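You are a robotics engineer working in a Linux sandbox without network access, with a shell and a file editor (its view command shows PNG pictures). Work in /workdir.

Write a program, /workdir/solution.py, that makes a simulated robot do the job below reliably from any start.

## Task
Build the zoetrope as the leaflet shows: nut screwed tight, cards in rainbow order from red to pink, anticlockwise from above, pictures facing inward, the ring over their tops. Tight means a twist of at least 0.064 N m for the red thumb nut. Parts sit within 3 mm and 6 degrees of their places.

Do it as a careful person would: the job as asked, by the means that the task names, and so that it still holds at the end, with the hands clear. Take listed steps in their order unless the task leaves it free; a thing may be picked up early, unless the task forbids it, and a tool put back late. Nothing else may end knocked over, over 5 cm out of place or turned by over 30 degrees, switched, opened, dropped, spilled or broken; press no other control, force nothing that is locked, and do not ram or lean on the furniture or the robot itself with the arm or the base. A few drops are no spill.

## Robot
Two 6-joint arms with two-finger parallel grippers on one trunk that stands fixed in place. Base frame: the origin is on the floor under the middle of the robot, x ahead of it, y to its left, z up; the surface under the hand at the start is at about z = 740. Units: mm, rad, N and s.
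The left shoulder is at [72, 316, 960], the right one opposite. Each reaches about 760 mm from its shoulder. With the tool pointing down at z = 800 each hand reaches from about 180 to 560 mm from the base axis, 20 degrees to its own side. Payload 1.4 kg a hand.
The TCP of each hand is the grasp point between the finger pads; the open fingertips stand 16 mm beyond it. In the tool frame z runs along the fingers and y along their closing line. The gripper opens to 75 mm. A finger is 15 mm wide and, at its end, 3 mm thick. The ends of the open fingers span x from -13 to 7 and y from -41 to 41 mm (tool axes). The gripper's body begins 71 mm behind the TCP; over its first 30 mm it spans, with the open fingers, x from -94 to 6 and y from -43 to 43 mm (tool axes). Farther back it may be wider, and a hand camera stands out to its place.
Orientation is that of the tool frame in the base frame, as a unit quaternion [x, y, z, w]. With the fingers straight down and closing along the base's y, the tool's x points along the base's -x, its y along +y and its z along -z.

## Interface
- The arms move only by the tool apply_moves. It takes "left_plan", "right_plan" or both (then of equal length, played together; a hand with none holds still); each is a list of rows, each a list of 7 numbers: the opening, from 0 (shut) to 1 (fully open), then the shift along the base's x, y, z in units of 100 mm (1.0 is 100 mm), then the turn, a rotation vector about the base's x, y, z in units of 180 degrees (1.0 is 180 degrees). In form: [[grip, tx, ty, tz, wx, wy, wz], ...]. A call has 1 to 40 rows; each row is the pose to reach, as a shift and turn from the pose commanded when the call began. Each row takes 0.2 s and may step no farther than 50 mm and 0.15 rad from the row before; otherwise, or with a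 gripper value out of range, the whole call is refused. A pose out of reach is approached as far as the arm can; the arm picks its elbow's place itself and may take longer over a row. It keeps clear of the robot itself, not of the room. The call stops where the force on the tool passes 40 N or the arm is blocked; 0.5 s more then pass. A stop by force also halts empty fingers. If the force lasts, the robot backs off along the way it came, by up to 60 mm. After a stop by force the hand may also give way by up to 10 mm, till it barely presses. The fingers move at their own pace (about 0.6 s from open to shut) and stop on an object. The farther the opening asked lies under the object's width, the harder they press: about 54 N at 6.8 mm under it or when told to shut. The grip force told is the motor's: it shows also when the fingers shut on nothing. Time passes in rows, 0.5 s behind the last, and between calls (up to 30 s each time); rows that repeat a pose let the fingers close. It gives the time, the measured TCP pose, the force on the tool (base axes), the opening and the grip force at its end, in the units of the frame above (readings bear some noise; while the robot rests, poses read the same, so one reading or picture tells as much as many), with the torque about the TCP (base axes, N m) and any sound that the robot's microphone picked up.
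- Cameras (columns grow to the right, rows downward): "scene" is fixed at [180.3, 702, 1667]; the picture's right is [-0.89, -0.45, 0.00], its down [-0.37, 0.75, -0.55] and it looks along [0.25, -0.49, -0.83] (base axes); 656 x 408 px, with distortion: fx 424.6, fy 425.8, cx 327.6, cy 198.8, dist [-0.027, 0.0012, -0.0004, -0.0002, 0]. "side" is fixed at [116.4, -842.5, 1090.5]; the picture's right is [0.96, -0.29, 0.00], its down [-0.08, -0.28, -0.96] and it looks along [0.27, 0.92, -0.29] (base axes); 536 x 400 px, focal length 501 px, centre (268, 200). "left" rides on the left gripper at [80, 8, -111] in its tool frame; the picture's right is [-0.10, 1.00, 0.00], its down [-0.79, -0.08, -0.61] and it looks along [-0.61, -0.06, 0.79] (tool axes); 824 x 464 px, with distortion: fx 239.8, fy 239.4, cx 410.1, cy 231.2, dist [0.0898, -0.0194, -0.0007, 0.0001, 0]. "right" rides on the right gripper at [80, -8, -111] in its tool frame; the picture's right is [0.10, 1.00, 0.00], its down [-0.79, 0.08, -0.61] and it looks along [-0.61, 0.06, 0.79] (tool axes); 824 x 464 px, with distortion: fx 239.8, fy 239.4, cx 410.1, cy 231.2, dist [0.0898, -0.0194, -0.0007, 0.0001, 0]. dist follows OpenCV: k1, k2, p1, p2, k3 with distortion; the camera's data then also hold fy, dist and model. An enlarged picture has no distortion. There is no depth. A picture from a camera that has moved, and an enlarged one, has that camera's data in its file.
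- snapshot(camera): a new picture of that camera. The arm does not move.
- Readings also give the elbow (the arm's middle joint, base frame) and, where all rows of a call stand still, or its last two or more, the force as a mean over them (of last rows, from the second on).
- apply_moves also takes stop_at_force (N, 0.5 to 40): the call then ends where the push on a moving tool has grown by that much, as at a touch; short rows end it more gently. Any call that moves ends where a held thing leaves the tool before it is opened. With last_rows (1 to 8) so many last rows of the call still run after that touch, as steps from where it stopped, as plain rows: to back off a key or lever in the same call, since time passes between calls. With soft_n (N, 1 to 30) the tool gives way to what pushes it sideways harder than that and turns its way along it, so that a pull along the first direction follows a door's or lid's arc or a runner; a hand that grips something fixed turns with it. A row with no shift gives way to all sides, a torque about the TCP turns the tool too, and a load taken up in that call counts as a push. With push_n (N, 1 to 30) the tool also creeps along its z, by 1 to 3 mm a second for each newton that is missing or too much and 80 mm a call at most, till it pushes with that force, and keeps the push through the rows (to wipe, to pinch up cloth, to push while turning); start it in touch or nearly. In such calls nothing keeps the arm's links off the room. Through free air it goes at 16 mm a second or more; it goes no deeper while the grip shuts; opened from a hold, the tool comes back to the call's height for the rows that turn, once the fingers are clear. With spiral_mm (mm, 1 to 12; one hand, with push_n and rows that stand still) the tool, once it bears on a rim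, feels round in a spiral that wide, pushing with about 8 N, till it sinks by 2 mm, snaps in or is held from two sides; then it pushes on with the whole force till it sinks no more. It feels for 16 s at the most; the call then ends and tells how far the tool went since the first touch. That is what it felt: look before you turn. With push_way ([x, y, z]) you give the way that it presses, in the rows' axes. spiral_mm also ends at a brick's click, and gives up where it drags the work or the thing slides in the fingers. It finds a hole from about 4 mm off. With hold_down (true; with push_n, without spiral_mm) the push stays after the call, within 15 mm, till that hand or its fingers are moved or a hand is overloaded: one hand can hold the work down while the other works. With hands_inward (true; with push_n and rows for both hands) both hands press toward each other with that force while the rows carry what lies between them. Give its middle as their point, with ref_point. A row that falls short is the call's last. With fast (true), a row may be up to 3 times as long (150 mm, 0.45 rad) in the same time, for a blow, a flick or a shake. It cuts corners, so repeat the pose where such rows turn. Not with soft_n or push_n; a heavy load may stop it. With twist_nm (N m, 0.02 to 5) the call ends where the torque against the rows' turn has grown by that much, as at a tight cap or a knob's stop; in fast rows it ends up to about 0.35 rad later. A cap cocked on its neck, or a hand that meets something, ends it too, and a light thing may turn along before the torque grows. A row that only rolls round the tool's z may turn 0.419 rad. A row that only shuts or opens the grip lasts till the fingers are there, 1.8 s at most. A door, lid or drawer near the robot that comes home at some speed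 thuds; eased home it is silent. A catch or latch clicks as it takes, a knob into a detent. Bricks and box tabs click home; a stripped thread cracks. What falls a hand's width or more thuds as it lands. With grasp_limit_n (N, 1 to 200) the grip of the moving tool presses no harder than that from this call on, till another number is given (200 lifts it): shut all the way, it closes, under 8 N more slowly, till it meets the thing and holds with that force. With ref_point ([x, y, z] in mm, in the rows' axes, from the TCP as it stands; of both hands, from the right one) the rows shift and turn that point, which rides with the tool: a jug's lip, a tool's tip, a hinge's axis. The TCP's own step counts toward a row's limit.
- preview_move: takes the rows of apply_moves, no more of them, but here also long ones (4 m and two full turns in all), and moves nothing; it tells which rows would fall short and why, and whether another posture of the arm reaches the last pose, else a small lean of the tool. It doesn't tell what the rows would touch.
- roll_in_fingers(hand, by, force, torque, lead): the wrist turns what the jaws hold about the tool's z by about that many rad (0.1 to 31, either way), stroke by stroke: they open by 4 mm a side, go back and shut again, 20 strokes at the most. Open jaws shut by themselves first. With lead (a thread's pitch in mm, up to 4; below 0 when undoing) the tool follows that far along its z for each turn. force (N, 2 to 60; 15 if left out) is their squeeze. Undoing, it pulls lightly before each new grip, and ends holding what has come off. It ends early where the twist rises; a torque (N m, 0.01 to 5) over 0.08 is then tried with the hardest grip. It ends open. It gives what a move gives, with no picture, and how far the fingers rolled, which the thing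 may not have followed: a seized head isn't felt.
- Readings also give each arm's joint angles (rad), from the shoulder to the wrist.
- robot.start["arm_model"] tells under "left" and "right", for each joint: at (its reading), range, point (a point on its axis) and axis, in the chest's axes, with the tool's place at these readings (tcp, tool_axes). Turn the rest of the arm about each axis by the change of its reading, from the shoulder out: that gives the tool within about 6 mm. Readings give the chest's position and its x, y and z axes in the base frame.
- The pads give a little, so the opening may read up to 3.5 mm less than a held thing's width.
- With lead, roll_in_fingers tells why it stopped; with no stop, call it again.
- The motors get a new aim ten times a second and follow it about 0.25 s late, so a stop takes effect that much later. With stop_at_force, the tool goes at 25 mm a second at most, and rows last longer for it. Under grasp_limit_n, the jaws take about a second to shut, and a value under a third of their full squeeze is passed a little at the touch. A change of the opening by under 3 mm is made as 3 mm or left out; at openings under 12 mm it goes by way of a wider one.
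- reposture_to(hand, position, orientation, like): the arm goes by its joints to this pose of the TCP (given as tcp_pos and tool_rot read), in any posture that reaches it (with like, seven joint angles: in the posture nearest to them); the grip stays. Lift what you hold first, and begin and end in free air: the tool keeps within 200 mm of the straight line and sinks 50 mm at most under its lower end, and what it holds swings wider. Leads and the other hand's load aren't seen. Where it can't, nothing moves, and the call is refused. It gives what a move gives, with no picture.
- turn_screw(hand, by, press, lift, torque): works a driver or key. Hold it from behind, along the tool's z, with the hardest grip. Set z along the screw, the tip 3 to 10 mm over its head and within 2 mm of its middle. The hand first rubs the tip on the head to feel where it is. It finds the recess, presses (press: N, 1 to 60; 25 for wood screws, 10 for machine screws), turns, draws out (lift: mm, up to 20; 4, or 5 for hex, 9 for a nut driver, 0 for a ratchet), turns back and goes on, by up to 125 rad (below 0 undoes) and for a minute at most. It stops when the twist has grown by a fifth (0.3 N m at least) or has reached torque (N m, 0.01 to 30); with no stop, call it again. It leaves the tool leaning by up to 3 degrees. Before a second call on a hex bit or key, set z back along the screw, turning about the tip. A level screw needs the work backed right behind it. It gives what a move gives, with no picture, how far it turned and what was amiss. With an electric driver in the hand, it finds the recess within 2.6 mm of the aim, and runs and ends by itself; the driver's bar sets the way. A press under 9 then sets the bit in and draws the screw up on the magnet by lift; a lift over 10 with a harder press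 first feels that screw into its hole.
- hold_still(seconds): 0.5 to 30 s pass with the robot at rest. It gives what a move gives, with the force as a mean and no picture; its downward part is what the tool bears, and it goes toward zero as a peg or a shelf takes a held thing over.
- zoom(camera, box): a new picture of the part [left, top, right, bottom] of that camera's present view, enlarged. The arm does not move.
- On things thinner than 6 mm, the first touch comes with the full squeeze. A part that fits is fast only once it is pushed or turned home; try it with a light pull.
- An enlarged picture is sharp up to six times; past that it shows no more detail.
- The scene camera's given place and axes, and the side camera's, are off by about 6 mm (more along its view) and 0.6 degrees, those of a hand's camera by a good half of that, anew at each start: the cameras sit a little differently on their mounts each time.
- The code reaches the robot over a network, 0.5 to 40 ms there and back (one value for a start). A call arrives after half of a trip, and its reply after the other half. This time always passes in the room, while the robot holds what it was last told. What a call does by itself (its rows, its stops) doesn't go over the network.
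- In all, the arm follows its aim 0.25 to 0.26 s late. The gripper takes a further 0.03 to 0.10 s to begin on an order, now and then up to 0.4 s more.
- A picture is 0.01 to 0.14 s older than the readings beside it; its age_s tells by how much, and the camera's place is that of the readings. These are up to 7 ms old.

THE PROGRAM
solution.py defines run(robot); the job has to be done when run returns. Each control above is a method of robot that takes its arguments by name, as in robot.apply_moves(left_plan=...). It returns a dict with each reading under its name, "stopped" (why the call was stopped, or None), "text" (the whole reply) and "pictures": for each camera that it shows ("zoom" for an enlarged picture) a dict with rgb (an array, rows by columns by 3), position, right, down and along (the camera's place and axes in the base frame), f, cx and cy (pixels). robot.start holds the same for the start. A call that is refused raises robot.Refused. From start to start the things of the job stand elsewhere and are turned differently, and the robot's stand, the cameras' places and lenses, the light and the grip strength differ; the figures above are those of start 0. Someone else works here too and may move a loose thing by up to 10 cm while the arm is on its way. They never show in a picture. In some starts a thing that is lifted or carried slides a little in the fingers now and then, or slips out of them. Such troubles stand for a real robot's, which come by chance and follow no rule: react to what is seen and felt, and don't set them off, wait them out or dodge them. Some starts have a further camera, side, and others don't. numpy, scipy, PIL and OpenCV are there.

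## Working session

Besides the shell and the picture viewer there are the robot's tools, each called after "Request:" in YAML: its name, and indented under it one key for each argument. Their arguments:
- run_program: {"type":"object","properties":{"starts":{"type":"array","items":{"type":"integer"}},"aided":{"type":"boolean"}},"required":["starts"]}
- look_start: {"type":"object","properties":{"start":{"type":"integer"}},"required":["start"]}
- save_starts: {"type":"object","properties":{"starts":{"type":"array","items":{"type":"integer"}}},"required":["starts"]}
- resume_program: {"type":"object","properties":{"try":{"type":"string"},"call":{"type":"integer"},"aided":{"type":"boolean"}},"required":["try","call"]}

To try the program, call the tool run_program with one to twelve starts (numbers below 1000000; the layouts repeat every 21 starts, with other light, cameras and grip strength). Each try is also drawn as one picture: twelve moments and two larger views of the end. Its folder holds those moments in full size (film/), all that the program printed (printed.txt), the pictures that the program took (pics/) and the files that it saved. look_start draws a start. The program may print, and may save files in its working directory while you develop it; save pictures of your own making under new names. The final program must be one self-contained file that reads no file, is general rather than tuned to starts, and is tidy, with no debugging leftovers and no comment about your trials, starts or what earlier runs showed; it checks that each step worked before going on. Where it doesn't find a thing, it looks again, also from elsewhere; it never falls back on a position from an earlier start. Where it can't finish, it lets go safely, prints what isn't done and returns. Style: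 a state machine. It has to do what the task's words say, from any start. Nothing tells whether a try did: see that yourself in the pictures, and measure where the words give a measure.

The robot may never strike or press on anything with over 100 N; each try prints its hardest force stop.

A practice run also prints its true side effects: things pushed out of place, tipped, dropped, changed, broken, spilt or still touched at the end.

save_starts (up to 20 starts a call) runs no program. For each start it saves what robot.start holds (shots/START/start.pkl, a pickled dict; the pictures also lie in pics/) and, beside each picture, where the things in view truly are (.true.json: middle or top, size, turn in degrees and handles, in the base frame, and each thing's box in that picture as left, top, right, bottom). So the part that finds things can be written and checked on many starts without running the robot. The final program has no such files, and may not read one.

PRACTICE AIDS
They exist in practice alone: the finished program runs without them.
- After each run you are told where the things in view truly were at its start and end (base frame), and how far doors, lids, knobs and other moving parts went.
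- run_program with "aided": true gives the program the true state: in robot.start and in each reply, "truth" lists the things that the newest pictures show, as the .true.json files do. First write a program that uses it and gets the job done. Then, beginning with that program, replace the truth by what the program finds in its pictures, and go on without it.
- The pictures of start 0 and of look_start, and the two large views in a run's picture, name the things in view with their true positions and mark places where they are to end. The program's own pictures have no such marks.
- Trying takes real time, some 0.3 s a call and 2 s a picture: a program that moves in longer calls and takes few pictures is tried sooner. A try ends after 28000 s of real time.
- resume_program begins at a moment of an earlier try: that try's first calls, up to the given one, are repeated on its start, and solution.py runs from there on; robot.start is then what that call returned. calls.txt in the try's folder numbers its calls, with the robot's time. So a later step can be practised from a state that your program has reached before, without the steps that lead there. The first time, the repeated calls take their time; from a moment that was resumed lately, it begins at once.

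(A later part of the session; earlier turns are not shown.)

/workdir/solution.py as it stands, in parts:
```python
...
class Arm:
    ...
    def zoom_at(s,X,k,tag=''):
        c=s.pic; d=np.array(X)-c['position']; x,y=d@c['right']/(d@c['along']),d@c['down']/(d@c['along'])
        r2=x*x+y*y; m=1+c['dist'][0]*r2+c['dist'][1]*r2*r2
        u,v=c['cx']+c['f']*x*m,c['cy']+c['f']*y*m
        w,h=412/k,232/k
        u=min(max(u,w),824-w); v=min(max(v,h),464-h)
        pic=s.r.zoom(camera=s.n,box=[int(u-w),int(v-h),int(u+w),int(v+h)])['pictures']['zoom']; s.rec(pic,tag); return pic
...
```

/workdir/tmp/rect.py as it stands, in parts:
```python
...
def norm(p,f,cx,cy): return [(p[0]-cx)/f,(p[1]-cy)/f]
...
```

```bash
mkdir -p /workdir/src; cd /workdir; cat > src/00_head.py <<'EOF'
"""Builds the zoetrope of the leaflet with two soft arms and their hand cameras.

The program surveys the table, calibrates both arms on what it sees, and then runs a
state machine through the leaflet's steps. Every pick and every fit is aimed by a
close look and checked afterwards. Units are mm, rad and N, in the base frame.
"""
import itertools
import math

import cv2
import numpy as np
from scipy.spatial import ConvexHull

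DEG = math.pi / 180
TABLE = 740.0
UP = np.array([0.0, 0.0, 1.0])


class Trouble(Exception):
    """A step did not work out."""


# ---------------------------------------------------------------- rigid motions

def turn(vector):
    """Rotation matrix of a rotation vector."""
    return cv2.Rodrigues(np.array(vector, float))[0]


def turn_vector(matrix):
    """Rotation vector of a rotation matrix."""
    axis = np.array([matrix[2, 1] - matrix[1, 2], matrix[0, 2] - matrix[2, 0],
                     matrix[1, 0] - matrix[0, 1]]) / 2
    sine, cosine = np.linalg.norm(axis), (np.trace(matrix) - 1) / 2
    if sine < 1e-4 and cosine < 0:
        return cv2.Rodrigues(np.array(matrix))[0].ravel()
    return axis * (math.atan2(sine, cosine) / sine) if sine > 1e-12 else axis


def frame(position=(0, 0, 0), rotation=None):
    """4 x 4 pose from a position and a rotation matrix."""
    pose = np.eye(4)
    pose[:3, 3] = position
    if rotation is not None:
        pose[:3, :3] = rotation
    return pose


def upright(x, y, z=TABLE, yaw=0.0):
    return frame((x, y, z), turn((0, 0, yaw)))


def inverse(pose):
    return frame(-pose[:3, :3].T @ pose[:3, 3], pose[:3, :3].T)


def carry(pose, points):
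    """Points given in a frame, as seen from outside it."""
    return np.asarray(points, float) @ pose[:3, :3].T + pose[:3, 3]


def shifted(pose, shift):
    return frame(shift) @ pose


def raised(pose, height):
    return shifted(pose, height * UP)


def nudge(step):
    """Pose of a small motion given as shift and rotation vector."""
    return frame(step[:3], turn(step[3:6]))


def difference(start, end):
    """Shift and rotation vector from one pose to another, in the outer axes."""
    return np.r_[end[:3, 3] - start[:3, 3], turn_vector(end[:3, :3] @ start[:3, :3].T)]


def blend(start, end, share):
    step = difference(start, end) * share
    return frame(start[:3, 3] + step[:3], turn(step[3:]) @ start[:3, :3])


def heading(vector):
    return math.atan2(vector[1], vector[0])


def wrap(angle, period=2 * math.pi):
    return (angle + period / 2) % period - period / 2


def apart(a, b):
    """Level distance between two points."""
    return math.hypot(a[0] - b[0], a[1] - b[1])


def lean(pose):
    """Angle between a frame's z and the vertical."""
    return math.acos(min(1.0, pose[2, 2]))


def tool_axes(facing, tilt=0.0, roll=0.0):
    """Fingers down with the camera looking along `facing`, tips tilted that way, then rolled."""
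    return turn((0, 0, facing)) @ turn((0, -tilt, 0)) @ turn((0, 0, roll)) @ np.diag([-1.0, 1, -1])


EOF
cat > src/10_arm.py <<'EOF'
# ---------------------------------------------------------------- the hand's shape

TIP = 16.0
PAD_X = -1.0
FULL_OPENING = 75.0


class Hull:
    """A convex solid that tells how far points are outside it."""

    def __init__(self, corners):
        self.corners = np.array(corners, float)
        self.planes = np.unique(ConvexHull(self.corners).equations.round(4), axis=0)

    def distance(self, points):
        return (points @ self.planes[:, :-1].T + self.planes[:, -1]).max(-1)


def box_corners(*spans):
    return np.array(list(itertools.product(*spans)), float)


def finger_corners(opening):
    """Corner sets of the tips and roots of both fingers, in the tool frame."""
    sections = [(TIP, -7.1, 2.9), (-11.2, -30.0, 7.8), (-58.0, -70.0, 28.0)]
    levels = [box_corners((back, 5.5), (opening / 2, opening / 2 + thick), (z,))
              for z, back, thick in sections]
    return [np.vstack(levels[i:i + 2]) * (1, side, 1) for side in (-1, 1) for i in (0, 1)]


def body_corners(opening):
    wide = max(45.0, opening / 2 + 30)
    return box_corners((-94, 7), (-wide, wide), (-101, -57))


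def hand_solids(opening):
    """The hand as convex solids: fingers, body, wrist, camera and its bar."""
    rest = [box_corners((-90, 0), (-45, 45), (-260, -100)),
            box_corners((62, 108), (-24, 24), (-140, -96)),
            box_corners((0, 70), (-14, 14), (-130, -108))]
    return [Hull(c) for c in finger_corners(opening) + [body_corners(opening)] + rest]


# ---------------------------------------------------------------- one arm

JOINTS = [0, 1, 3, 4, 5, 6]
LEAST_ELBOW = 0.5
# Spread of the calibration terms: joint zeros, mount shift and turn, sag, camera turn, tool shift.
FAULT_SPREAD = np.r_[[2 * DEG] * 6, [8.0] * 3, [1 * DEG] * 3, [0.5 * DEG] * 3,
                     [0.35 * DEG] * 3, [1.0] * 3]


def quaternion_matrix(quaternion):
    x, y, z, w = np.array(quaternion, float) / np.linalg.norm(quaternion)
    skew = np.array([[0, -z, y], [z, 0, -x], [-y, x, 0]])
    return np.eye(3) + 2 * w * skew + 2 * skew @ skew


def nearest_rotation(matrix):
    u, _, vt = np.linalg.svd(np.array(matrix, float))
    return u @ vt


class Arm:
    """Kinematics, calibration, motion and camera of one arm.

    `chain` gives poses as the robot reads them, `tool` where the fingers truly are.
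    """

    def __init__(self, robot, name):
        self.robot, self.name = robot, name
        model, chest = robot.start["arm_model"][name], np.array(robot.start["chest position"])
        self.zero = np.array(model["at"])[JOINTS]
        self.limits = np.array(model["range"])[JOINTS] + (0.03, -0.03)
        self.limits[2, 0] = LEAST_ELBOW
        self.pivots = np.array(model["point"])[JOINTS] + chest
        self.axes = np.array(model["axis"])[JOINTS]
        self.axes /= np.linalg.norm(self.axes, axis=1)[:, None]
        self.home = frame(model["tcp"] + chest, nearest_rotation(model["tool_axes"]).T)
        self.base = self.pivots[0]
        self.side = math.copysign(1, self.base[1])
        self.faults = np.zeros(len(FAULT_SPREAD))
        self.read(robot.start)
        self.aim, self.grip = self.joints.copy(), self.opening
        self.lens = Picture(robot.start["pictures"][name])
        self.mount = inverse(self.chain(self.joints)[0]) @ self.lens.read_pose
        self.camera_shift = np.zeros(3)

    # -- kinematics

    def chain(self, joints):
        """Tool pose, joint axes and joint points of the ideal arm."""
        pose, axes, pivots = np.eye(4), [], []
        for axis, pivot, angle in zip(self.axes, self.pivots, joints - self.zero):
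            axes.append(pose[:3, :3] @ axis)
            pivots.append(carry(pose, pivot))
            rotation = turn(axis * angle)
            pose = pose @ frame(pivot - rotation @ pivot, rotation)
        return pose @ self.home, np.array(axes), np.array(pivots)

    def tool(self, joints, faults=None):
        """True tool pose at these joint readings."""
        faults = self.faults if faults is None else faults
        pivots = self.chain(joints)[2]
        outward = pivots[1, :2] - self.base[:2]
        levers = (pivots[5, :2] - pivots[1:4, :2]) @ outward / np.linalg.norm(outward)
        bent = joints + faults[:6] + np.r_[0, faults[12:15] * levers / 400, 0, 0]
        mounting = frame(self.base) @ nudge(faults[6:12]) @ frame(-self.base)
        return mounting @ self.chain(bent)[0] @ frame(faults[18:21])

    def camera_in_tool(self, faults=None):
        faults = self.faults if faults is None else faults
        return frame(TIP * UP, turn(faults[15:18])) @ shifted(self.mount, self.camera_shift - TIP * UP)

    def solve(self, pose, seed=None, as_read=False):
        """Joint readings that bring the tool to a pose, or None where it is out of reach."""
        joints = self.first_guess(pose) if seed is None else seed.copy()
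        weights = np.array([1, 1, 1, 200, 200, 200.0])
        low, high = (-np.inf, np.inf) if as_read else self.limits.T
        last = np.inf
        for count in range(30):
            ideal, axes, pivots = self.chain(joints)
            error = difference(ideal if as_read else self.tool(joints), pose) * weights
            size = np.linalg.norm(error)
            if size < 0.02:
                return joints
            if count > 5 and size > 0.9 * last:
                break
            last = size
            jacobian = np.vstack([np.cross(axes, ideal[:3, 3] - pivots).T, axes.T]) * weights[:, None]
            step = np.linalg.solve(jacobian.T @ jacobian + 9 * np.eye(6), jacobian.T @ error)
            joints = np.clip(joints + step * min(1, 0.5 / np.abs(step).max()), low, high)
        return joints if as_read else None

    def first_guess(self, pose):
        wrist = carry(pose, (-44, 0, -200))
        joints = np.array([heading(wrist - self.base) * self.axes[0, 2], 0.6, 1.3, 1.0, math.pi / 2, 0])
        ideal, axes, _ = self.chain(joints)
        rest = ideal[:3, :3].T @ pose[:3, :3]
        roll = math.atan2(rest[1, 0] - rest[0, 1], rest[0, 0] + rest[1, 1])
        joints[5] = np.clip(roll * np.sign(axes[5] @ ideal[:3, 2]), -2, 2)
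        return joints

    def bearing(self, point):
        return heading(np.asarray(point)[:2] - self.base[:2])

    def distance(self, point):
        return apart(point, self.base)

    def polar(self, bearing, radius, z, tilt=0.0, roll=0.0, swivel=0.0):
        """A tool pose given round the arm's base; `swivel` turns the tilted tool about the vertical."""
        position = (self.base[0] + radius * math.cos(bearing), self.base[1] + radius * math.sin(bearing), z)
        return frame(position, tool_axes(bearing + swivel, tilt, roll))

    # -- readings

    def read(self, reply):
        name = self.name
        pose = frame(reply[name + "_tcp_pos"], quaternion_matrix(reply[name + "_tool_rot"]))
        self.joints = self.solve(pose, np.array(reply[name + "_joint angles"])[JOINTS], as_read=True)
        self.opening = reply[name + "_opening"]
        self.reply = reply

    @property
    def pose(self):
        return self.tool(self.joints)

    @property
    def aimed(self):
        return self.tool(self.aim)

    # -- motion

    def play(self, path, grip=None, **options):
        """Runs through joint readings, one a row. Tells why it was stopped, if it was."""
        self.grip = self.grip if grip is None else grip
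        for first in range(0, len(path), 40):
            part, origin = path[first:first + 40], self.chain(self.aim)[0]
            steps = [difference(origin, self.chain(joints)[0]) for joints in part]
            rows = [[min(1.0, self.grip / FULL_OPENING), *(s[:3] / 100), *(s[3:] / math.pi)] for s in steps]
            reply = self.robot.apply_moves(**{self.name + "_plan": np.array(rows).tolist()}, **options)
            self.read(reply)
            self.aim = (self.joints if reply["stopped"] else part[-1]).copy()
            if reply["stopped"]:
                return reply["stopped"]
        return None

    def paced(self, along, length, angle, pace):
        """Rows along a path from share 0 to 1, eased at both ends; `pace` is in mm a row."""
        count = max(1, math.ceil(1.3 * max(length / pace, angle / min(0.12, pace / 100))))
        while True:
            times = np.arange(1, count + 1) / count
            path = [along(t - 0.3 * math.sin(2 * math.pi * t) / (2 * math.pi)) for t in times]
            poses = [self.chain(joints)[0] for joints in [self.aim] + path]
            steps = np.array([difference(a, b) for a, b in zip(poses, poses[1:])])
            if np.linalg.norm(steps[:, :3], axis=1).max() < 48 and np.linalg.norm(steps[:, 3:], axis=1).max() < 0.145:
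                return path
            count = math.ceil(count * 1.2)

    def line(self, goal, pace):
        """Rows of a straight move from the aimed pose."""
        start, last = self.aimed, [self.aim]

        def along(share):
            last[0] = self.solve(blend(start, goal, share), last[0])
            if last[0] is None:
                raise Trouble(f"the {self.name} arm cannot reach along its way")
            return last[0]

        step = difference(start, goal)
        return self.paced(along, np.linalg.norm(step[:3]), np.linalg.norm(step[3:]), pace)

    def move(self, goal, pace=15.0, grip=None, **options):
        return self.play(self.line(goal, pace), grip, **options)

    def swing(self, goal, pace=40.0, grip=None):
        """Moves by the joints, never lower than the straight line between both ends."""
        start, end = self.aim.copy(), self.solve(goal)
        if end is None:
            raise Trouble(f"the {self.name} arm cannot reach its next pose")
        origin = self.aimed

        def along(share):
            joints = start + share * (end - start)
            pose = self.tool(joints)
            lack = origin[2, 3] + share * (goal[2, 3] - origin[2, 3]) - pose[2, 3]
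            higher = self.solve(raised(pose, lack), joints) if lack > 1 else None
            return joints if higher is None else higher

        step = difference(origin, goal)
        return self.play(self.paced(along, np.linalg.norm(step[:3]), np.linalg.norm(step[3:]), pace), grip)

    def set_grip(self, opening, **options):
        return self.play([self.aim], opening, **options)

    # -- camera

    def snapshot(self):
        return self.placed(self.robot.snapshot(camera=self.name)["pictures"][self.name])

    def close_up(self, points):
        """An enlarged picture that holds these points."""
        seen = carry(inverse(self.pose @ self.camera_in_tool()), points)
        pixels = self.lens.pixels(seen)
        size = np.array([self.lens.width, self.lens.height], float)
        half = size / 2 * np.clip((np.ptp(pixels, axis=0) / size).max(), 1 / 6, 0.8)
        middle = np.clip((pixels.min(0) + pixels.max(0)) / 2, half, size - half)
        box = [int(v) for v in np.r_[middle - half, middle + half].round()]
        return self.placed(self.robot.zoom(camera=self.name, box=box)["pictures"]["zoom"])

    def placed(self, data):
        picture = Picture(data)
        picture.arm, picture.opening = self, self.opening
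        picture.joints = self.solve(picture.read_pose @ inverse(self.mount), self.joints, as_read=True)
        picture.locate()
        return picture


EOF
cat > src/20_picture.py <<'EOF'
# ---------------------------------------------------------------- pictures and edges

# Ways in which the colour changes when an outline is crossed outward. Weights that sum
# to zero act on logarithms, so shadows and colour casts do not show in them.
LIGHTER = np.array([1, 1, 1]) / 3
WARMER = np.array([1.0, 0, -1])
LESS_RED = np.array([-1.0, 1, 0])
WIDEST_VIEW = 1.8


class Picture:
    """A picture from a hand camera, with its lens and its pose."""

    def __init__(self, data):
        self.image = cv2.GaussianBlur(data["rgb"].astype(np.float32), (0, 0), 0.7)
        self.height, self.width = self.image.shape[:2]
        self.read_pose = frame(data["position"], nearest_rotation([data[k] for k in ("right", "down", "along")]).T)
        self.focal = np.array([data["f"], data.get("fy", data["f"])])
        self.centre = np.array([data["cx"], data["cy"]]) - 0.5
        self.distortion = data.get("dist", [0] * 5)

    def locate(self):
        """Works out the true pose and what the hand hides, by the arm's present calibration."""
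        in_tool = self.arm.camera_in_tool()
        self.tool = self.arm.tool(self.joints)
        self.pose = self.tool @ in_tool
        self.blind = []
        for corners in finger_corners(self.opening) + [body_corners(self.opening)]:
            seen = carry(inverse(in_tool), corners)
            self.blind.append(Hull(seen[:, :2] / seen[:, 2:]))

    def pixels(self, seen):
        """Pixel positions of points in the camera's frame."""
        depth = np.maximum(seen[..., 2], 1.0)
        x, y = seen[..., 0] / depth, seen[..., 1] / depth
        k1, k2, p1, p2, k3 = self.distortion
        r2 = x * x + y * y
        capped = np.minimum(r2, WIDEST_VIEW ** 2)
        gain = 1 + capped * (k1 + capped * (k2 + capped * k3))
        bent = [x * gain + 2 * p1 * x * y + p2 * (r2 + 2 * x * x), y * gain + p1 * (r2 + 2 * y * y) + 2 * p2 * x * y]
        return np.stack(bent, -1) * self.focal + self.centre

    def shows(self, seen, margin=0.015):
        """Which points in the camera's frame are in the picture and not behind the hand."""
        slopes = seen[..., :2] / np.maximum(seen[..., 2:], 1.0)
        pixels = self.pixels(seen)
        shown = (seen[..., 2] > 20) & (np.linalg.norm(slopes, axis=-1) < WIDEST_VIEW)
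        shown &= ((pixels > 3) & (pixels < (self.width - 4, self.height - 4))).all(-1)
        for hull in self.blind if margin is not None else []:
            shown &= hull.distance(slopes) > margin
        return shown

    def sample(self, pixels):
        grid = pixels.reshape(len(pixels), -1, 2).astype(np.float32)
        colours = cv2.remap(self.image, grid, None, cv2.INTER_LINEAR, borderMode=cv2.BORDER_REPLICATE)
        return colours.reshape(*pixels.shape[:-1], 3)

    def colours(self, points):
        """Logarithmic colours at points of the room, and which of them are in view."""
        seen = carry(inverse(self.pose), points)
        return np.log(self.sample(self.pixels(seen)) + 6), self.shows(seen)

    def edge_offsets(self, pixels, normals, change, reach):
        """Distance to the best edge along each normal, and that edge's strength."""
        places = np.arange(-reach - 1.5, reach + 1.51, 0.5)
        across = pixels[:, None] + places[None, :, None] * normals[:, None]
        along = (normals[:, ::-1] * (1, -1))[:, None]
        profile = sum(self.sample(across + k * along) for k in (-1, 0, 1)) / 3
        if abs(change.sum()) < 1e-6:
            signal = np.log(profile + 10) @ change
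        else:
            signal = profile @ change
            signal /= np.abs(signal).max(1, keepdims=True) + 10
        slope, places = (signal[:, 3:] - signal[:, :-3]) / 1.5, (places[3:] + places[:-3]) / 2
        best = np.argmax((slope * np.exp(-0.5 * (places / (1.2 * reach)) ** 2))[:, 1:-1], 1) + 1
        before, peak, after = (slope[np.arange(len(best)), best + k] for k in (-1, 0, 1))
        bend = np.minimum(before - 2 * peak + after, -1e-9)
        found = (peak >= before) & (peak >= after)
        return places[best] + np.where(found, 0.25 * (before - after) / bend, 0), np.where(found, peak, 0)


class Outline:
    """Points on an edge of a thing, their tangents, a point on the inner side, and the colour change."""

    def __init__(self, points, tangents, inner, change):
        self.points, self.change = np.array(points, float), change
        self.tangents = np.broadcast_to(np.array(tangents, float), self.points.shape)
        self.inner = np.broadcast_to(np.array(inner, float), self.points.shape)

    def only(self, keep):
        return Outline(self.points[keep], self.tangents[keep], self.inner[keep], self.change)


def joined(outlines):
    parts = [np.vstack([getattr(o, key) for o in outlines]) for key in ("points", "tangents", "inner")]
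    return Outline(*parts, outlines[0].change)


def segment(start, end, count, inner, change, margin=0.1):
    start, end = np.array(start, float), np.array(end, float)
    shares = np.linspace(margin, 1 - margin, count)[:, None] if count > 1 else np.array([[0.5]])
    return Outline(start + shares * (end - start), (end - start) / np.linalg.norm(end - start), inner, change)


def ring_points(radius, z, count, phase=0.0):
    angles = phase + (np.arange(count) + 0.5) * 2 * math.pi / count
    return np.c_[radius * np.cos(angles), radius * np.sin(angles), np.broadcast_to(z, count)]


def circle(radius, z, count, change):
    points = ring_points(radius, z, count)
    return Outline(points, np.cross(UP, points) / radius, (0, 0, z), change)


def drum(radius, z_near, z_far, eye, count, change, sides=0):
    """Contour of an upright cylinder: the rim at z_near toward the eye, the other at z_far."""
    points = ring_points(radius, z_far, count, heading(eye))
    points[points[:, :2] @ eye[:2] > radius ** 2, 2] = z_near
    inner = (0, 0, (z_near + z_far) / 2)
    parts = [Outline(points, np.cross(UP, points) / radius, inner, change)]
    if sides and math.hypot(*eye[:2]) > 2 * radius:
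        for way in (-1, 1):
            angle = heading(eye) + way * math.acos(radius / math.hypot(*eye[:2]))
            x, y = radius * math.cos(angle), radius * math.sin(angle)
            parts.append(segment((x, y, z_near), (x, y, z_far), sides, inner, change))
    return joined(parts)


def box_contour(size, eye, counts, change):
    """Contour of a box that stands on the origin."""
    half = np.array(size) / 2
    middle, parts = half * UP, []
    for axis in range(3):
        i, j = (k for k in range(3) if k != axis)
        for a, b in itertools.product((-1, 1), repeat=2):
            if (a * (eye - middle)[i] > half[i]) != (b * (eye - middle)[j] > half[j]):
                point, run = middle.copy(), np.eye(3)[axis] * half
                point[i] += a * half[i]
                point[j] += b * half[j]
                parts.append(segment(point - run, point + run, counts[axis], middle, change, 0.05))
    return joined(parts)


class Sighting:
    """The edges of one thing as matched in one picture."""

    def __init__(self, picture, pose, outlines, reach, margin=0.015, camera=None):
        self.picture = picture
        in_camera = inverse(picture.pose if camera is None else camera) @ pose
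        found, self.expected = [(np.zeros((0, 3)), np.zeros((0, 2)), np.zeros((0, 2)))], 0
        for outline in outlines(inverse(in_camera)[:3, 3]):
            outline = outline.only(picture.shows(carry(in_camera, outline.points), margin))
            if not len(outline.points):
                continue
            self.expected += len(outline.points)
            pixels, ahead, inner = (picture.pixels(carry(in_camera, p)) for p in (
                outline.points, outline.points + 0.2 * outline.tangents, outline.inner))
            normals = (ahead - pixels)[:, ::-1] * (1, -1)
            normals /= np.linalg.norm(normals, axis=1)[:, None] + 1e-9
            normals *= np.sign(((pixels - inner) * normals).sum(1))[:, None]
            offsets, strength = picture.edge_offsets(pixels, normals, outline.change, reach)
            keep = strength > 0.018
            found.append((outline.points[keep], (pixels + offsets[:, None] * normals)[keep], normals[keep]))
        self.points, self.targets, self.normals = (np.vstack(part) for part in zip(*found))

    def misses(self, in_camera, shift=0.0):
        return ((self.picture.pixels(carry(in_camera, self.points) + shift) - self.targets) * self.normals).sum(1)

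    def normal_equations(self, in_camera, tolerance):
        """Robust least squares for a small motion of the thing in its own frame."""
        misses = self.misses(in_camera)
        slopes = np.stack([self.misses(in_camera, 0.05 * in_camera[:3, k]) - misses for k in range(3)], 1) / 0.05
        jacobian = np.c_[slopes, np.cross(self.points, slopes)]
        weights = 1 / (1 + (misses / tolerance) ** 2) ** 2 / (1 + len(misses) / 30) / max(0.4, tolerance / 2) ** 2
        return jacobian.T @ (jacobian * weights[:, None]), jacobian.T @ (misses * weights)

    def hits(self, in_camera, within):
        return int((np.abs(self.misses(in_camera)) < within).sum())


class Fit:
    """Pose of a thing by its edges, from a guess that is good to `spread` along the thing's axes."""

    def __init__(self, pictures, guess, outlines, spread, reaches=(12, 7, 4, 2.5), margin=0.015, cameras=None):
        cameras = cameras or [picture.pose for picture in pictures]
        prior, step = np.diag(1 / np.array(spread, float) ** 2), np.zeros(6)
        for reach in reaches:
            sightings = [Sighting(picture, guess @ nudge(step), outlines, reach, margin, camera)
                         for picture, camera in zip(pictures, cameras)]
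            for tolerance in (reach, reach / 2, reach / 3):
                matrix, vector = prior.copy(), prior @ step
                for sighting, camera in zip(sightings, cameras):
                    a, b = sighting.normal_equations(inverse(camera) @ guess @ nudge(step), tolerance)
                    matrix, vector = matrix + a, vector + b
                step = step - np.linalg.solve(matrix, vector)
        self.pose, self.step = guess @ nudge(step), step
        self.hits = sum(s.hits(inverse(camera) @ self.pose, 1.2) for s, camera in zip(sightings, cameras))
        self.share = self.hits / max(8, sum(s.expected for s in sightings))


def finger_outlines(opening):
    """Contour of both fingers as their own camera sees them."""
    parts = []
    for side in (-1, 1):
        def at(x, thick, z):
            return x, side * (opening / 2 + thick), z
        runs = [(at(5.44, 0.6, TIP), at(5.44, 2.2, TIP), 3), (at(5.44, 2.78, TIP), at(5.37, 7.67, -11.2), 10),
                (at(5.37, 7.67, -11.2), at(5.45, 21.73, -45), 8), (at(4.5, 0, TIP), at(-6, 0, 15.9), 5),
                (at(-7.05, 0, 15.87), at(-30.3, 0.52, -12), 10)]
        parts += [segment(a, b, count, at(0, 2, -5), LIGHTER) for a, b, count in runs]
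    return lambda eye: [joined(parts)]


EOF
cat > dev/rec.py <<'EOF'

# ---- development recorder
import pickle as _pk, time as _time
class Recorder:
    def __init__(s,robot):
        s._r=robot; s.start=robot.start; s.Refused=robot.Refused; s.log=[]; s.n=0; s.truth={}; s.note(robot.start)
    def note(s,r):
        if r.get('truth'): s.truth=r['truth']
    def __getattr__(s,name):
        f=getattr(s._r,name)
        def call(**kw):
            r=f(**kw); s.n+=1; s.note(r)
            if r.get('stopped'): print('   [call %d] STOPPED'%s.n,r['stopped'])
            extra=[l for l in r.get('text','').split('\n') if name not in('zoom','snapshot') and not l.startswith(('left_','right_','t:','chest','left joints allow','right joints allow'))]
            if extra: print('   [call %d %s]'%(s.n,name),' / '.join(extra)[:300])
            s.log.append((name,kw,{k:(v if k!='pictures' else {c:{a:b for a,b in p.items() if a!='rgb'} for c,p in v.items()}) for k,v in r.items()}))
            if 't' in r: s.t=r['t']
            return r
        return call
    def dump(s):
        st={k:v for k,v in s.start.items()}
        _pk.dump((st,s.log),open('calls.pkl','wb'))
EOF
cat > dev/e5.py <<'EOF'
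SURVEY = [(-12, 330, 985, 0, 0), (-38, 340, 975, 18, 0), (-62, 400, 975, 28, 0), (-52, 420, 945, 0, -55), (-30, 440, 945, 0, 60),
          (-8, 470, 965, 28, 0), (20, 400, 975, 15, 0), (28, 430, 935, 0, -95), (-58, 400, 935, 0, 95), (-42, 300, 930, 0, 0)]
def run(robot):
    robot=Recorder(robot)
    arms=[Arm(robot,n) for n in('left','right')]
    park=lambda a: a.swing(a.polar(a.side*45*DEG,300,1000),grip=75)
    park(arms[1])
    for a in arms:
        for b,r,z,t,roll in SURVEY:
            try: a.swing(a.polar(a.side*b*DEG,r,z,t*DEG,a.side*roll*DEG),grip=75)
            except Trouble as e: print(b,r,e); continue
            a.snapshot()
        a.close_up(carry(a.pose,box_corners((-20,8),(-62,62),(-45,28))))
        park(a)
    robot.dump()
EOF
cat src/00_head.py src/10_arm.py src/20_picture.py dev/rec.py dev/e5.py > solution.py
```

```text
(no output)
```

Request:
run_program:
  starts: [0,3,11,13,17,18]

```text
start 0: the program ran to its end; ended at 70 s after 41 calls; force stops 0; side effects: none; picture: runs/009_start0/film.png
truly, at the start (base frame, mm): spindle stand middle [438.0, 203.0, 797.0], turned 95.0 degrees; brass collar middle [349.0, 91.0, 746.0], turned 175.0 degrees; brass collar middle [573.0, 270.0, 746.0], turned 45.0 degrees; slotted turntable middle [531.0, -40.0, 760.0], turned -79.0 degrees; red picture card middle [380.0, 351.0, 788.0], turned 106.0 degrees; orange picture card middle [533.0, 417.0, 788.0], turned 98.0 degrees; yellow picture card middle [344.0, 478.0, 788.0], turned 106.0 degrees; green picture card middle [516.0, 547.0, 788.0], turned 98.0 degrees; teal picture card middle [542.0, 351.0, 788.0], turned 98.0 degrees; blue picture card middle [326.0, 541.0, 788.0], turned 106.0 degrees; purple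 picture card middle [524.0, 482.0, 788.0], turned 98.0 degrees; pink picture card middle [362.0, 414.0, 788.0], turned 106.0 degrees; black rim ring middle [381.0, -277.0, 748.0], turned 42.0 degrees; red thumb nut middle [542.0, 161.0, 747.0], turned 49.0 degrees; card rack middle [355.0, 446.0, 749.0], turned -74.0 degrees; card rack middle [530.0, 450.0, 749.0], turned -82.0 degrees
truly, at the end (base frame, mm): spindle stand middle [438.0, 203.0, 797.0], turned 95.0 degrees; brass collar middle [349.0, 91.0, 746.0], turned 175.0 degrees; brass collar middle [573.0, 270.0, 746.0], turned 45.0 degrees; slotted turntable middle [531.0, -40.0, 760.0], turned -79.0 degrees; red picture card middle [380.0, 351.0, 788.0], turned 106.0 degrees; orange picture card middle [533.0, 417.0, 788.0], turned 98.0 degrees; yellow picture card middle [344.0, 478.0, 788.0], turned 106.0 degrees; green picture card middle [516.0, 547.0, 788.0], turned 98.0 degrees; teal picture card middle [542.0, 351.0, 788.0], turned 98.0 degrees; blue picture card middle [326.0, 541.0, 788.0], turned 106.0 degrees; purple picture card middle [524.0, 482.0, 788.0], turned 98.0 degrees; pink picture card middle [362.0, 414.0, 788.0], turned 106.0 degrees; black rim ring middle [381.0, -277.0, 748.0], turned 42.0 degrees; red thumb nut middle [542.0, 161.0, 747.0], turned 49.0 degrees; card rack middle [355.0, 446.0, 749.0], turned -74.0 degrees; card rack middle [530.0, 450.0, 749.0], turned -82.0 degrees
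-30 440 the left arm cannot reach its next pose
-30 440 the right arm cannot reach its next pose

start 3: the program ran to its end; ended at 67 s after 41 calls; force stops 0; side effects: none; picture: runs/009_start3/film.png
truly, at the start (base frame, mm): spindle stand middle [525.0, 26.0, 797.0], turned 99.0 degrees; brass collar middle [683.0, 13.0, 746.0], turned -36.0 degrees; brass collar middle [658.0, 218.0, 746.0], turned -36.0 degrees; slotted turntable middle [470.0, -177.0, 760.0], turned -84.0 degrees; red picture card middle [336.0, 231.0, 788.0], turned 90.0 degrees; orange picture card middle [459.0, 272.0, 788.0], turned 90.0 degrees; yellow picture card middle [337.0, 363.0, 788.0], turned 90.0 degrees; green picture card middle [460.0, 404.0, 788.0], turned 90.0 degrees; teal picture card middle [458.0, 206.0, 788.0], turned 90.0 degrees; blue picture card middle [337.0, 429.0, 788.0], turned 90.0 degrees; purple picture card middle [459.0, 338.0, 788.0], turned 90.0 degrees; pink picture card middle [336.0, 297.0, 788.0], turned 90.0 degrees; black rim ring middle [516.0, -404.0, 748.0], turned -66.0 degrees; red thumb nut middle [560.0, 218.0, 747.0], turned -175.0 degrees; card rack middle [338.0, 330.0, 749.0], turned -90.0 degrees; card rack middle [460.0, 305.0, 749.0], turned -90.0 degrees
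truly, at the end (base frame, mm): spindle stand middle [525.0, 26.0, 797.0], turned 99.0 degrees; brass collar middle [683.0, 13.0, 746.0], turned -36.0 degrees; brass collar middle [658.0, 218.0, 746.0], turned -36.0 degrees; slotted turntable middle [470.0, -177.0, 760.0], turned -84.0 degrees; red picture card middle [336.0, 231.0, 788.0], turned 90.0 degrees; orange picture card middle [459.0, 272.0, 788.0], turned 90.0 degrees; yellow picture card middle [337.0, 363.0, 788.0], turned 90.0 degrees; green picture card middle [460.0, 404.0, 788.0], turned 90.0 degrees; teal picture card middle [458.0, 206.0, 788.0], turned 90.0 degrees; blue picture card middle [337.0, 429.0, 788.0], turned 90.0 degrees; purple picture card middle [459.0, 338.0, 788.0], turned 90.0 degrees; pink picture card middle [336.0, 297.0, 788.0], turned 90.0 degrees; black rim ring middle [516.0, -404.0, 748.0], turned -66.0 degrees; red thumb nut middle [560.0, 218.0, 747.0], turned -175.0 degrees; card rack middle [338.0, 330.0, 749.0], turned -90.0 degrees; card rack middle [460.0, 305.0, 749.0], turned -90.0 degrees
-30 440 the left arm cannot reach its next pose
-30 440 the right arm cannot reach its next pose

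start 11: the program ran to its end; ended at 67 s after 41 calls; force stops 0; side effects: none; picture: runs/009_start11/film.png
truly, at the start (base frame, mm): spindle stand middle [472.0, 174.0, 797.0], turned -88.0 degrees; brass collar middle [530.0, 41.0, 746.0], turned 34.0 degrees; brass collar middle [585.0, 222.0, 746.0], turned -10.0 degrees; slotted turntable middle [709.0, 27.0, 760.0], turned -10.0 degrees; red picture card middle [460.0, 295.0, 788.0], turned 92.0 degrees; orange picture card middle [699.0, 243.0, 788.0], turned 111.0 degrees; yellow picture card middle [454.0, 427.0, 788.0], turned 92.0 degrees; green picture card middle [651.0, 366.0, 788.0], turned 111.0 degrees; teal picture card middle [722.0, 181.0, 788.0], turned 111.0 degrees; blue picture card middle [451.0, 493.0, 788.0], turned 92.0 degrees; purple picture card middle [675.0, 305.0, 788.0], turned 111.0 degrees; pink picture card middle [457.0, 361.0, 788.0], turned 92.0 degrees; black rim ring middle [510.0, -320.0, 748.0], turned -170.0 degrees; red thumb nut middle [743.0, -104.0, 747.0], turned 170.0 degrees; card rack middle [457.0, 394.0, 749.0], turned -88.0 degrees
truly, at the end (base frame, mm): spindle stand middle [472.0, 174.0, 797.0], turned -88.0 degrees; brass collar middle [530.0, 41.0, 746.0], turned 34.0 degrees; brass collar middle [585.0, 222.0, 746.0], turned -10.0 degrees; slotted turntable middle [709.0, 27.0, 760.0], turned -10.0 degrees; red picture card middle [460.0, 295.0, 788.0], turned 92.0 degrees; orange picture card middle [699.0, 243.0, 788.0], turned 111.0 degrees; yellow picture card middle [454.0, 427.0, 788.0], turned 92.0 degrees; green picture card middle [651.0, 366.0, 788.0], turned 111.0 degrees; teal picture card middle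 [722.0, 181.0, 788.0], turned 111.0 degrees; blue picture card middle [451.0, 493.0, 788.0], turned 92.0 degrees; purple picture card middle [675.0, 305.0, 788.0], turned 111.0 degrees; pink picture card middle [457.0, 361.0, 788.0], turned 92.0 degrees; black rim ring middle [510.0, -320.0, 748.0], turned -170.0 degrees; red thumb nut middle [743.0, -104.0, 747.0], turned 170.0 degrees; card rack middle [457.0, 394.0, 749.0], turned -88.0 degrees
-30 440 the left arm cannot reach its next pose
-30 440 the right arm cannot reach its next pose

start 13: the program ran to its end; ended at 66 s after 41 calls; force stops 0; side effects: none; picture: runs/009_start13/film.png
truly, at the start (base frame, mm): spindle stand middle [593.0, 76.0, 797.0], turned 111.0 degrees; brass collar middle [366.0, 165.0, 746.0], turned 66.0 degrees; brass collar middle [466.0, 46.0, 746.0], turned -96.0 degrees; slotted turntable middle [544.0, -148.0, 760.0], turned -75.0 degrees; red picture card middle [451.0, 218.0, 788.0], turned 86.0 degrees; orange picture card middle [557.0, 361.0, 788.0], turned 78.0 degrees; yellow picture card middle [461.0, 350.0, 788.0], turned 86.0 degrees; green picture card middle [585.0, 490.0, 788.0], turned 78.0 degrees; teal picture card middle [543.0, 296.0, 788.0], turned 78.0 degrees; blue picture card middle [467.0, 416.0, 788.0], turned 86.0 degrees; purple picture card middle [571.0, 425.0, 788.0], turned 78.0 degrees; pink picture card middle [456.0, 284.0, 788.0], turned 86.0 degrees; black rim ring middle [572.0, -348.0, 748.0], turned 84.0 degrees; red thumb nut middle [395.0, 284.0, 747.0], turned -91.0 degrees; card rack middle [460.0, 317.0, 749.0], turned -94.0 degrees; card rack middle [566.0, 393.0, 749.0], turned -102.0 degrees
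truly, at the end (base frame, mm): spindle stand middle [593.0, 76.0, 797.0], turned 111.0 degrees; brass collar middle [366.0, 165.0, 746.0], turned 66.0 degrees; brass collar middle [466.0, 46.0, 746.0], turned -96.0 degrees; slotted turntable middle [544.0, -148.0, 760.0], turned -75.0 degrees; red picture card middle [451.0, 218.0, 788.0], turned 86.0 degrees; orange picture card middle [557.0, 361.0, 788.0], turned 78.0 degrees; yellow picture card middle [461.0, 350.0, 788.0], turned 86.0 degrees; green picture card middle [585.0, 490.0, 788.0], turned 78.0 degrees; teal picture card middle [543.0, 296.0, 788.0], turned 78.0 degrees; blue picture card middle [467.0, 416.0, 788.0], turned 86.0 degrees; purple picture card middle [571.0, 425.0, 788.0], turned 78.0 degrees; pink picture card middle [456.0, 284.0, 788.0], turned 86.0 degrees; black rim ring middle [572.0, -348.0, 748.0], turned 84.0 degrees; red thumb nut middle [395.0, 284.0, 747.0], turned -91.0 degrees; card rack middle [460.0, 317.0, 749.0], turned -94.0 degrees; card rack middle [566.0, 393.0, 749.0], turned -102.0 degrees
-30 440 the left arm cannot reach its next pose
-30 440 the right arm cannot reach its next pose

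start 17: the program ran to its end; ended at 68 s after 41 calls; force stops 0; side effects: none; picture: runs/009_start17/film.png
truly, at the start (base frame, mm): spindle stand middle [518.0, 119.0, 797.0], turned -153.0 degrees; brass collar middle [447.0, -5.0, 746.0], turned 65.0 degrees; brass collar middle [649.0, 140.0, 746.0], turned 12.0 degrees; slotted turntable middle [614.0, -61.0, 760.0], turned -90.0 degrees; red picture card middle [451.0, 383.0, 788.0], turned 97.0 degrees; orange picture card middle [665.0, 433.0, 788.0], turned 116.0 degrees; yellow picture card middle [436.0, 514.0, 788.0], turned 97.0 degrees; green picture card middle [608.0, 552.0, 788.0], turned 116.0 degrees; teal picture card middle [693.0, 373.0, 788.0], turned 116.0 degrees; blue picture card middle [428.0, 580.0, 788.0], turned 97.0 degrees; purple picture card middle [636.0, 492.0, 788.0], turned 116.0 degrees; pink picture card middle [443.0, 449.0, 788.0], turned 97.0 degrees; black rim ring middle [536.0, -299.0, 748.0], turned 36.0 degrees; red thumb nut middle [385.0, 22.0, 747.0], turned -151.0 degrees; card rack middle [441.0, 482.0, 749.0], turned -83.0 degrees
truly, at the end (base frame, mm): spindle stand middle [518.0, 119.0, 797.0], turned -153.0 degrees; brass collar middle [447.0, -5.0, 746.0], turned 65.0 degrees; brass collar middle [649.0, 140.0, 746.0], turned 12.0 degrees; slotted turntable middle [614.0, -61.0, 760.0], turned -90.0 degrees; red picture card middle [451.0, 383.0, 788.0], turned 97.0 degrees; orange picture card middle [665.0, 433.0, 788.0], turned 116.0 degrees; yellow picture card middle [436.0, 514.0, 788.0], turned 97.0 degrees; green picture card middle [608.0, 552.0, 788.0], turned 116.0 degrees; teal picture card middle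 [693.0, 373.0, 788.0], turned 116.0 degrees; blue picture card middle [428.0, 580.0, 788.0], turned 97.0 degrees; purple picture card middle [636.0, 492.0, 788.0], turned 116.0 degrees; pink picture card middle [443.0, 449.0, 788.0], turned 97.0 degrees; black rim ring middle [536.0, -299.0, 748.0], turned 36.0 degrees; red thumb nut middle [385.0, 22.0, 747.0], turned -151.0 degrees; card rack middle [441.0, 482.0, 749.0], turned -83.0 degrees; easel head bar middle [555.0, -745.0, 747.0], turned 0.0 degrees
-30 440 the left arm cannot reach its next pose
-30 440 the right arm cannot reach its next pose

start 18: the program ran to its end; ended at 68 s after 41 calls; force stops 0; side effects: none; picture: runs/009_start18/film.png
truly, at the start (base frame, mm): spindle stand middle [677.0, 281.0, 797.0], turned 172.0 degrees; brass collar middle [528.0, 110.0, 746.0], turned -109.0 degrees; brass collar middle [403.0, 158.0, 746.0], turned 50.0 degrees; slotted turntable middle [668.0, 12.0, 760.0], turned -76.0 degrees; red picture card middle [417.0, 328.0, 788.0], turned 72.0 degrees; orange picture card middle [558.0, 403.0, 788.0], turned 88.0 degrees; yellow picture card middle [457.0, 454.0, 788.0], turned 72.0 degrees; green picture card middle [562.0, 535.0, 788.0], turned 88.0 degrees; teal picture card middle [556.0, 337.0, 788.0], turned 88.0 degrees; blue picture card middle [477.0, 517.0, 788.0], turned 72.0 degrees; purple picture card middle [560.0, 469.0, 788.0], turned 88.0 degrees; pink picture card middle [437.0, 391.0, 788.0], turned 72.0 degrees; black rim ring middle [548.0, -216.0, 748.0], turned -55.0 degrees; red thumb nut middle [474.0, -38.0, 747.0], turned -82.0 degrees; card rack middle [448.0, 422.0, 749.0], turned -108.0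 degrees; card rack middle [560.0, 436.0, 749.0], turned -92.0 degrees
truly, at the end (base frame, mm): spindle stand middle [677.0, 281.0, 797.0], turned 172.0 degrees; brass collar middle [528.0, 110.0, 746.0], turned -109.0 degrees; brass collar middle [403.0, 158.0, 746.0], turned 50.0 degrees; slotted turntable middle [668.0, 12.0, 760.0], turned -76.0 degrees; red picture card middle [417.0, 328.0, 788.0], turned 72.0 degrees; orange picture card middle [558.0, 403.0, 788.0], turned 88.0 degrees; yellow picture card middle [457.0, 454.0, 788.0], turned 72.0 degrees; green picture card middle [562.0, 535.0, 788.0], turned 88.0 degrees; teal picture card middle [556.0, 337.0, 788.0], turned 88.0 degrees; blue picture card middle [477.0, 517.0, 788.0], turned 72.0 degrees; purple picture card middle [560.0, 469.0, 788.0], turned 88.0 degrees; pink picture card middle [437.0, 391.0, 788.0], turned 72.0 degrees; black rim ring middle [548.0, -216.0, 748.0], turned -55.0 degrees; red thumb nut middle [474.0, -38.0, 747.0], turned -82.0 degrees; card rack middle [448.0, 422.0, 749.0], turned -108.0 degrees; card rack middle [560.0, 436.0, 749.0], turned -92.0 degrees
-30 440 the left arm cannot reach its next pose
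-30 440 the right arm cannot reach its next pose
```

```bash
cd /workdir; ls -l --time-style=full-iso runs/009*/solution.py runs/009*/calls.pkl | awk '{print $7,$9}'
```

```text
09:41:48.528416791 runs/009_start0/calls.pkl
09:39:44.577176904 runs/009_start0/solution.py
09:41:44.775224676 runs/009_start11/calls.pkl
09:39:45.443873644 runs/009_start11/solution.py
09:41:46.486471910 runs/009_start13/calls.pkl
09:39:43.183294947 runs/009_start13/solution.py
09:42:01.118831166 runs/009_start17/calls.pkl
09:40:05.262789480 runs/009_start17/solution.py
09:42:04.230492652 runs/009_start18/calls.pkl
09:40:05.908309861 runs/009_start18/solution.py
09:41:46.060638226 runs/009_start3/calls.pkl
09:39:44.926696014 runs/009_start3/solution.py
```

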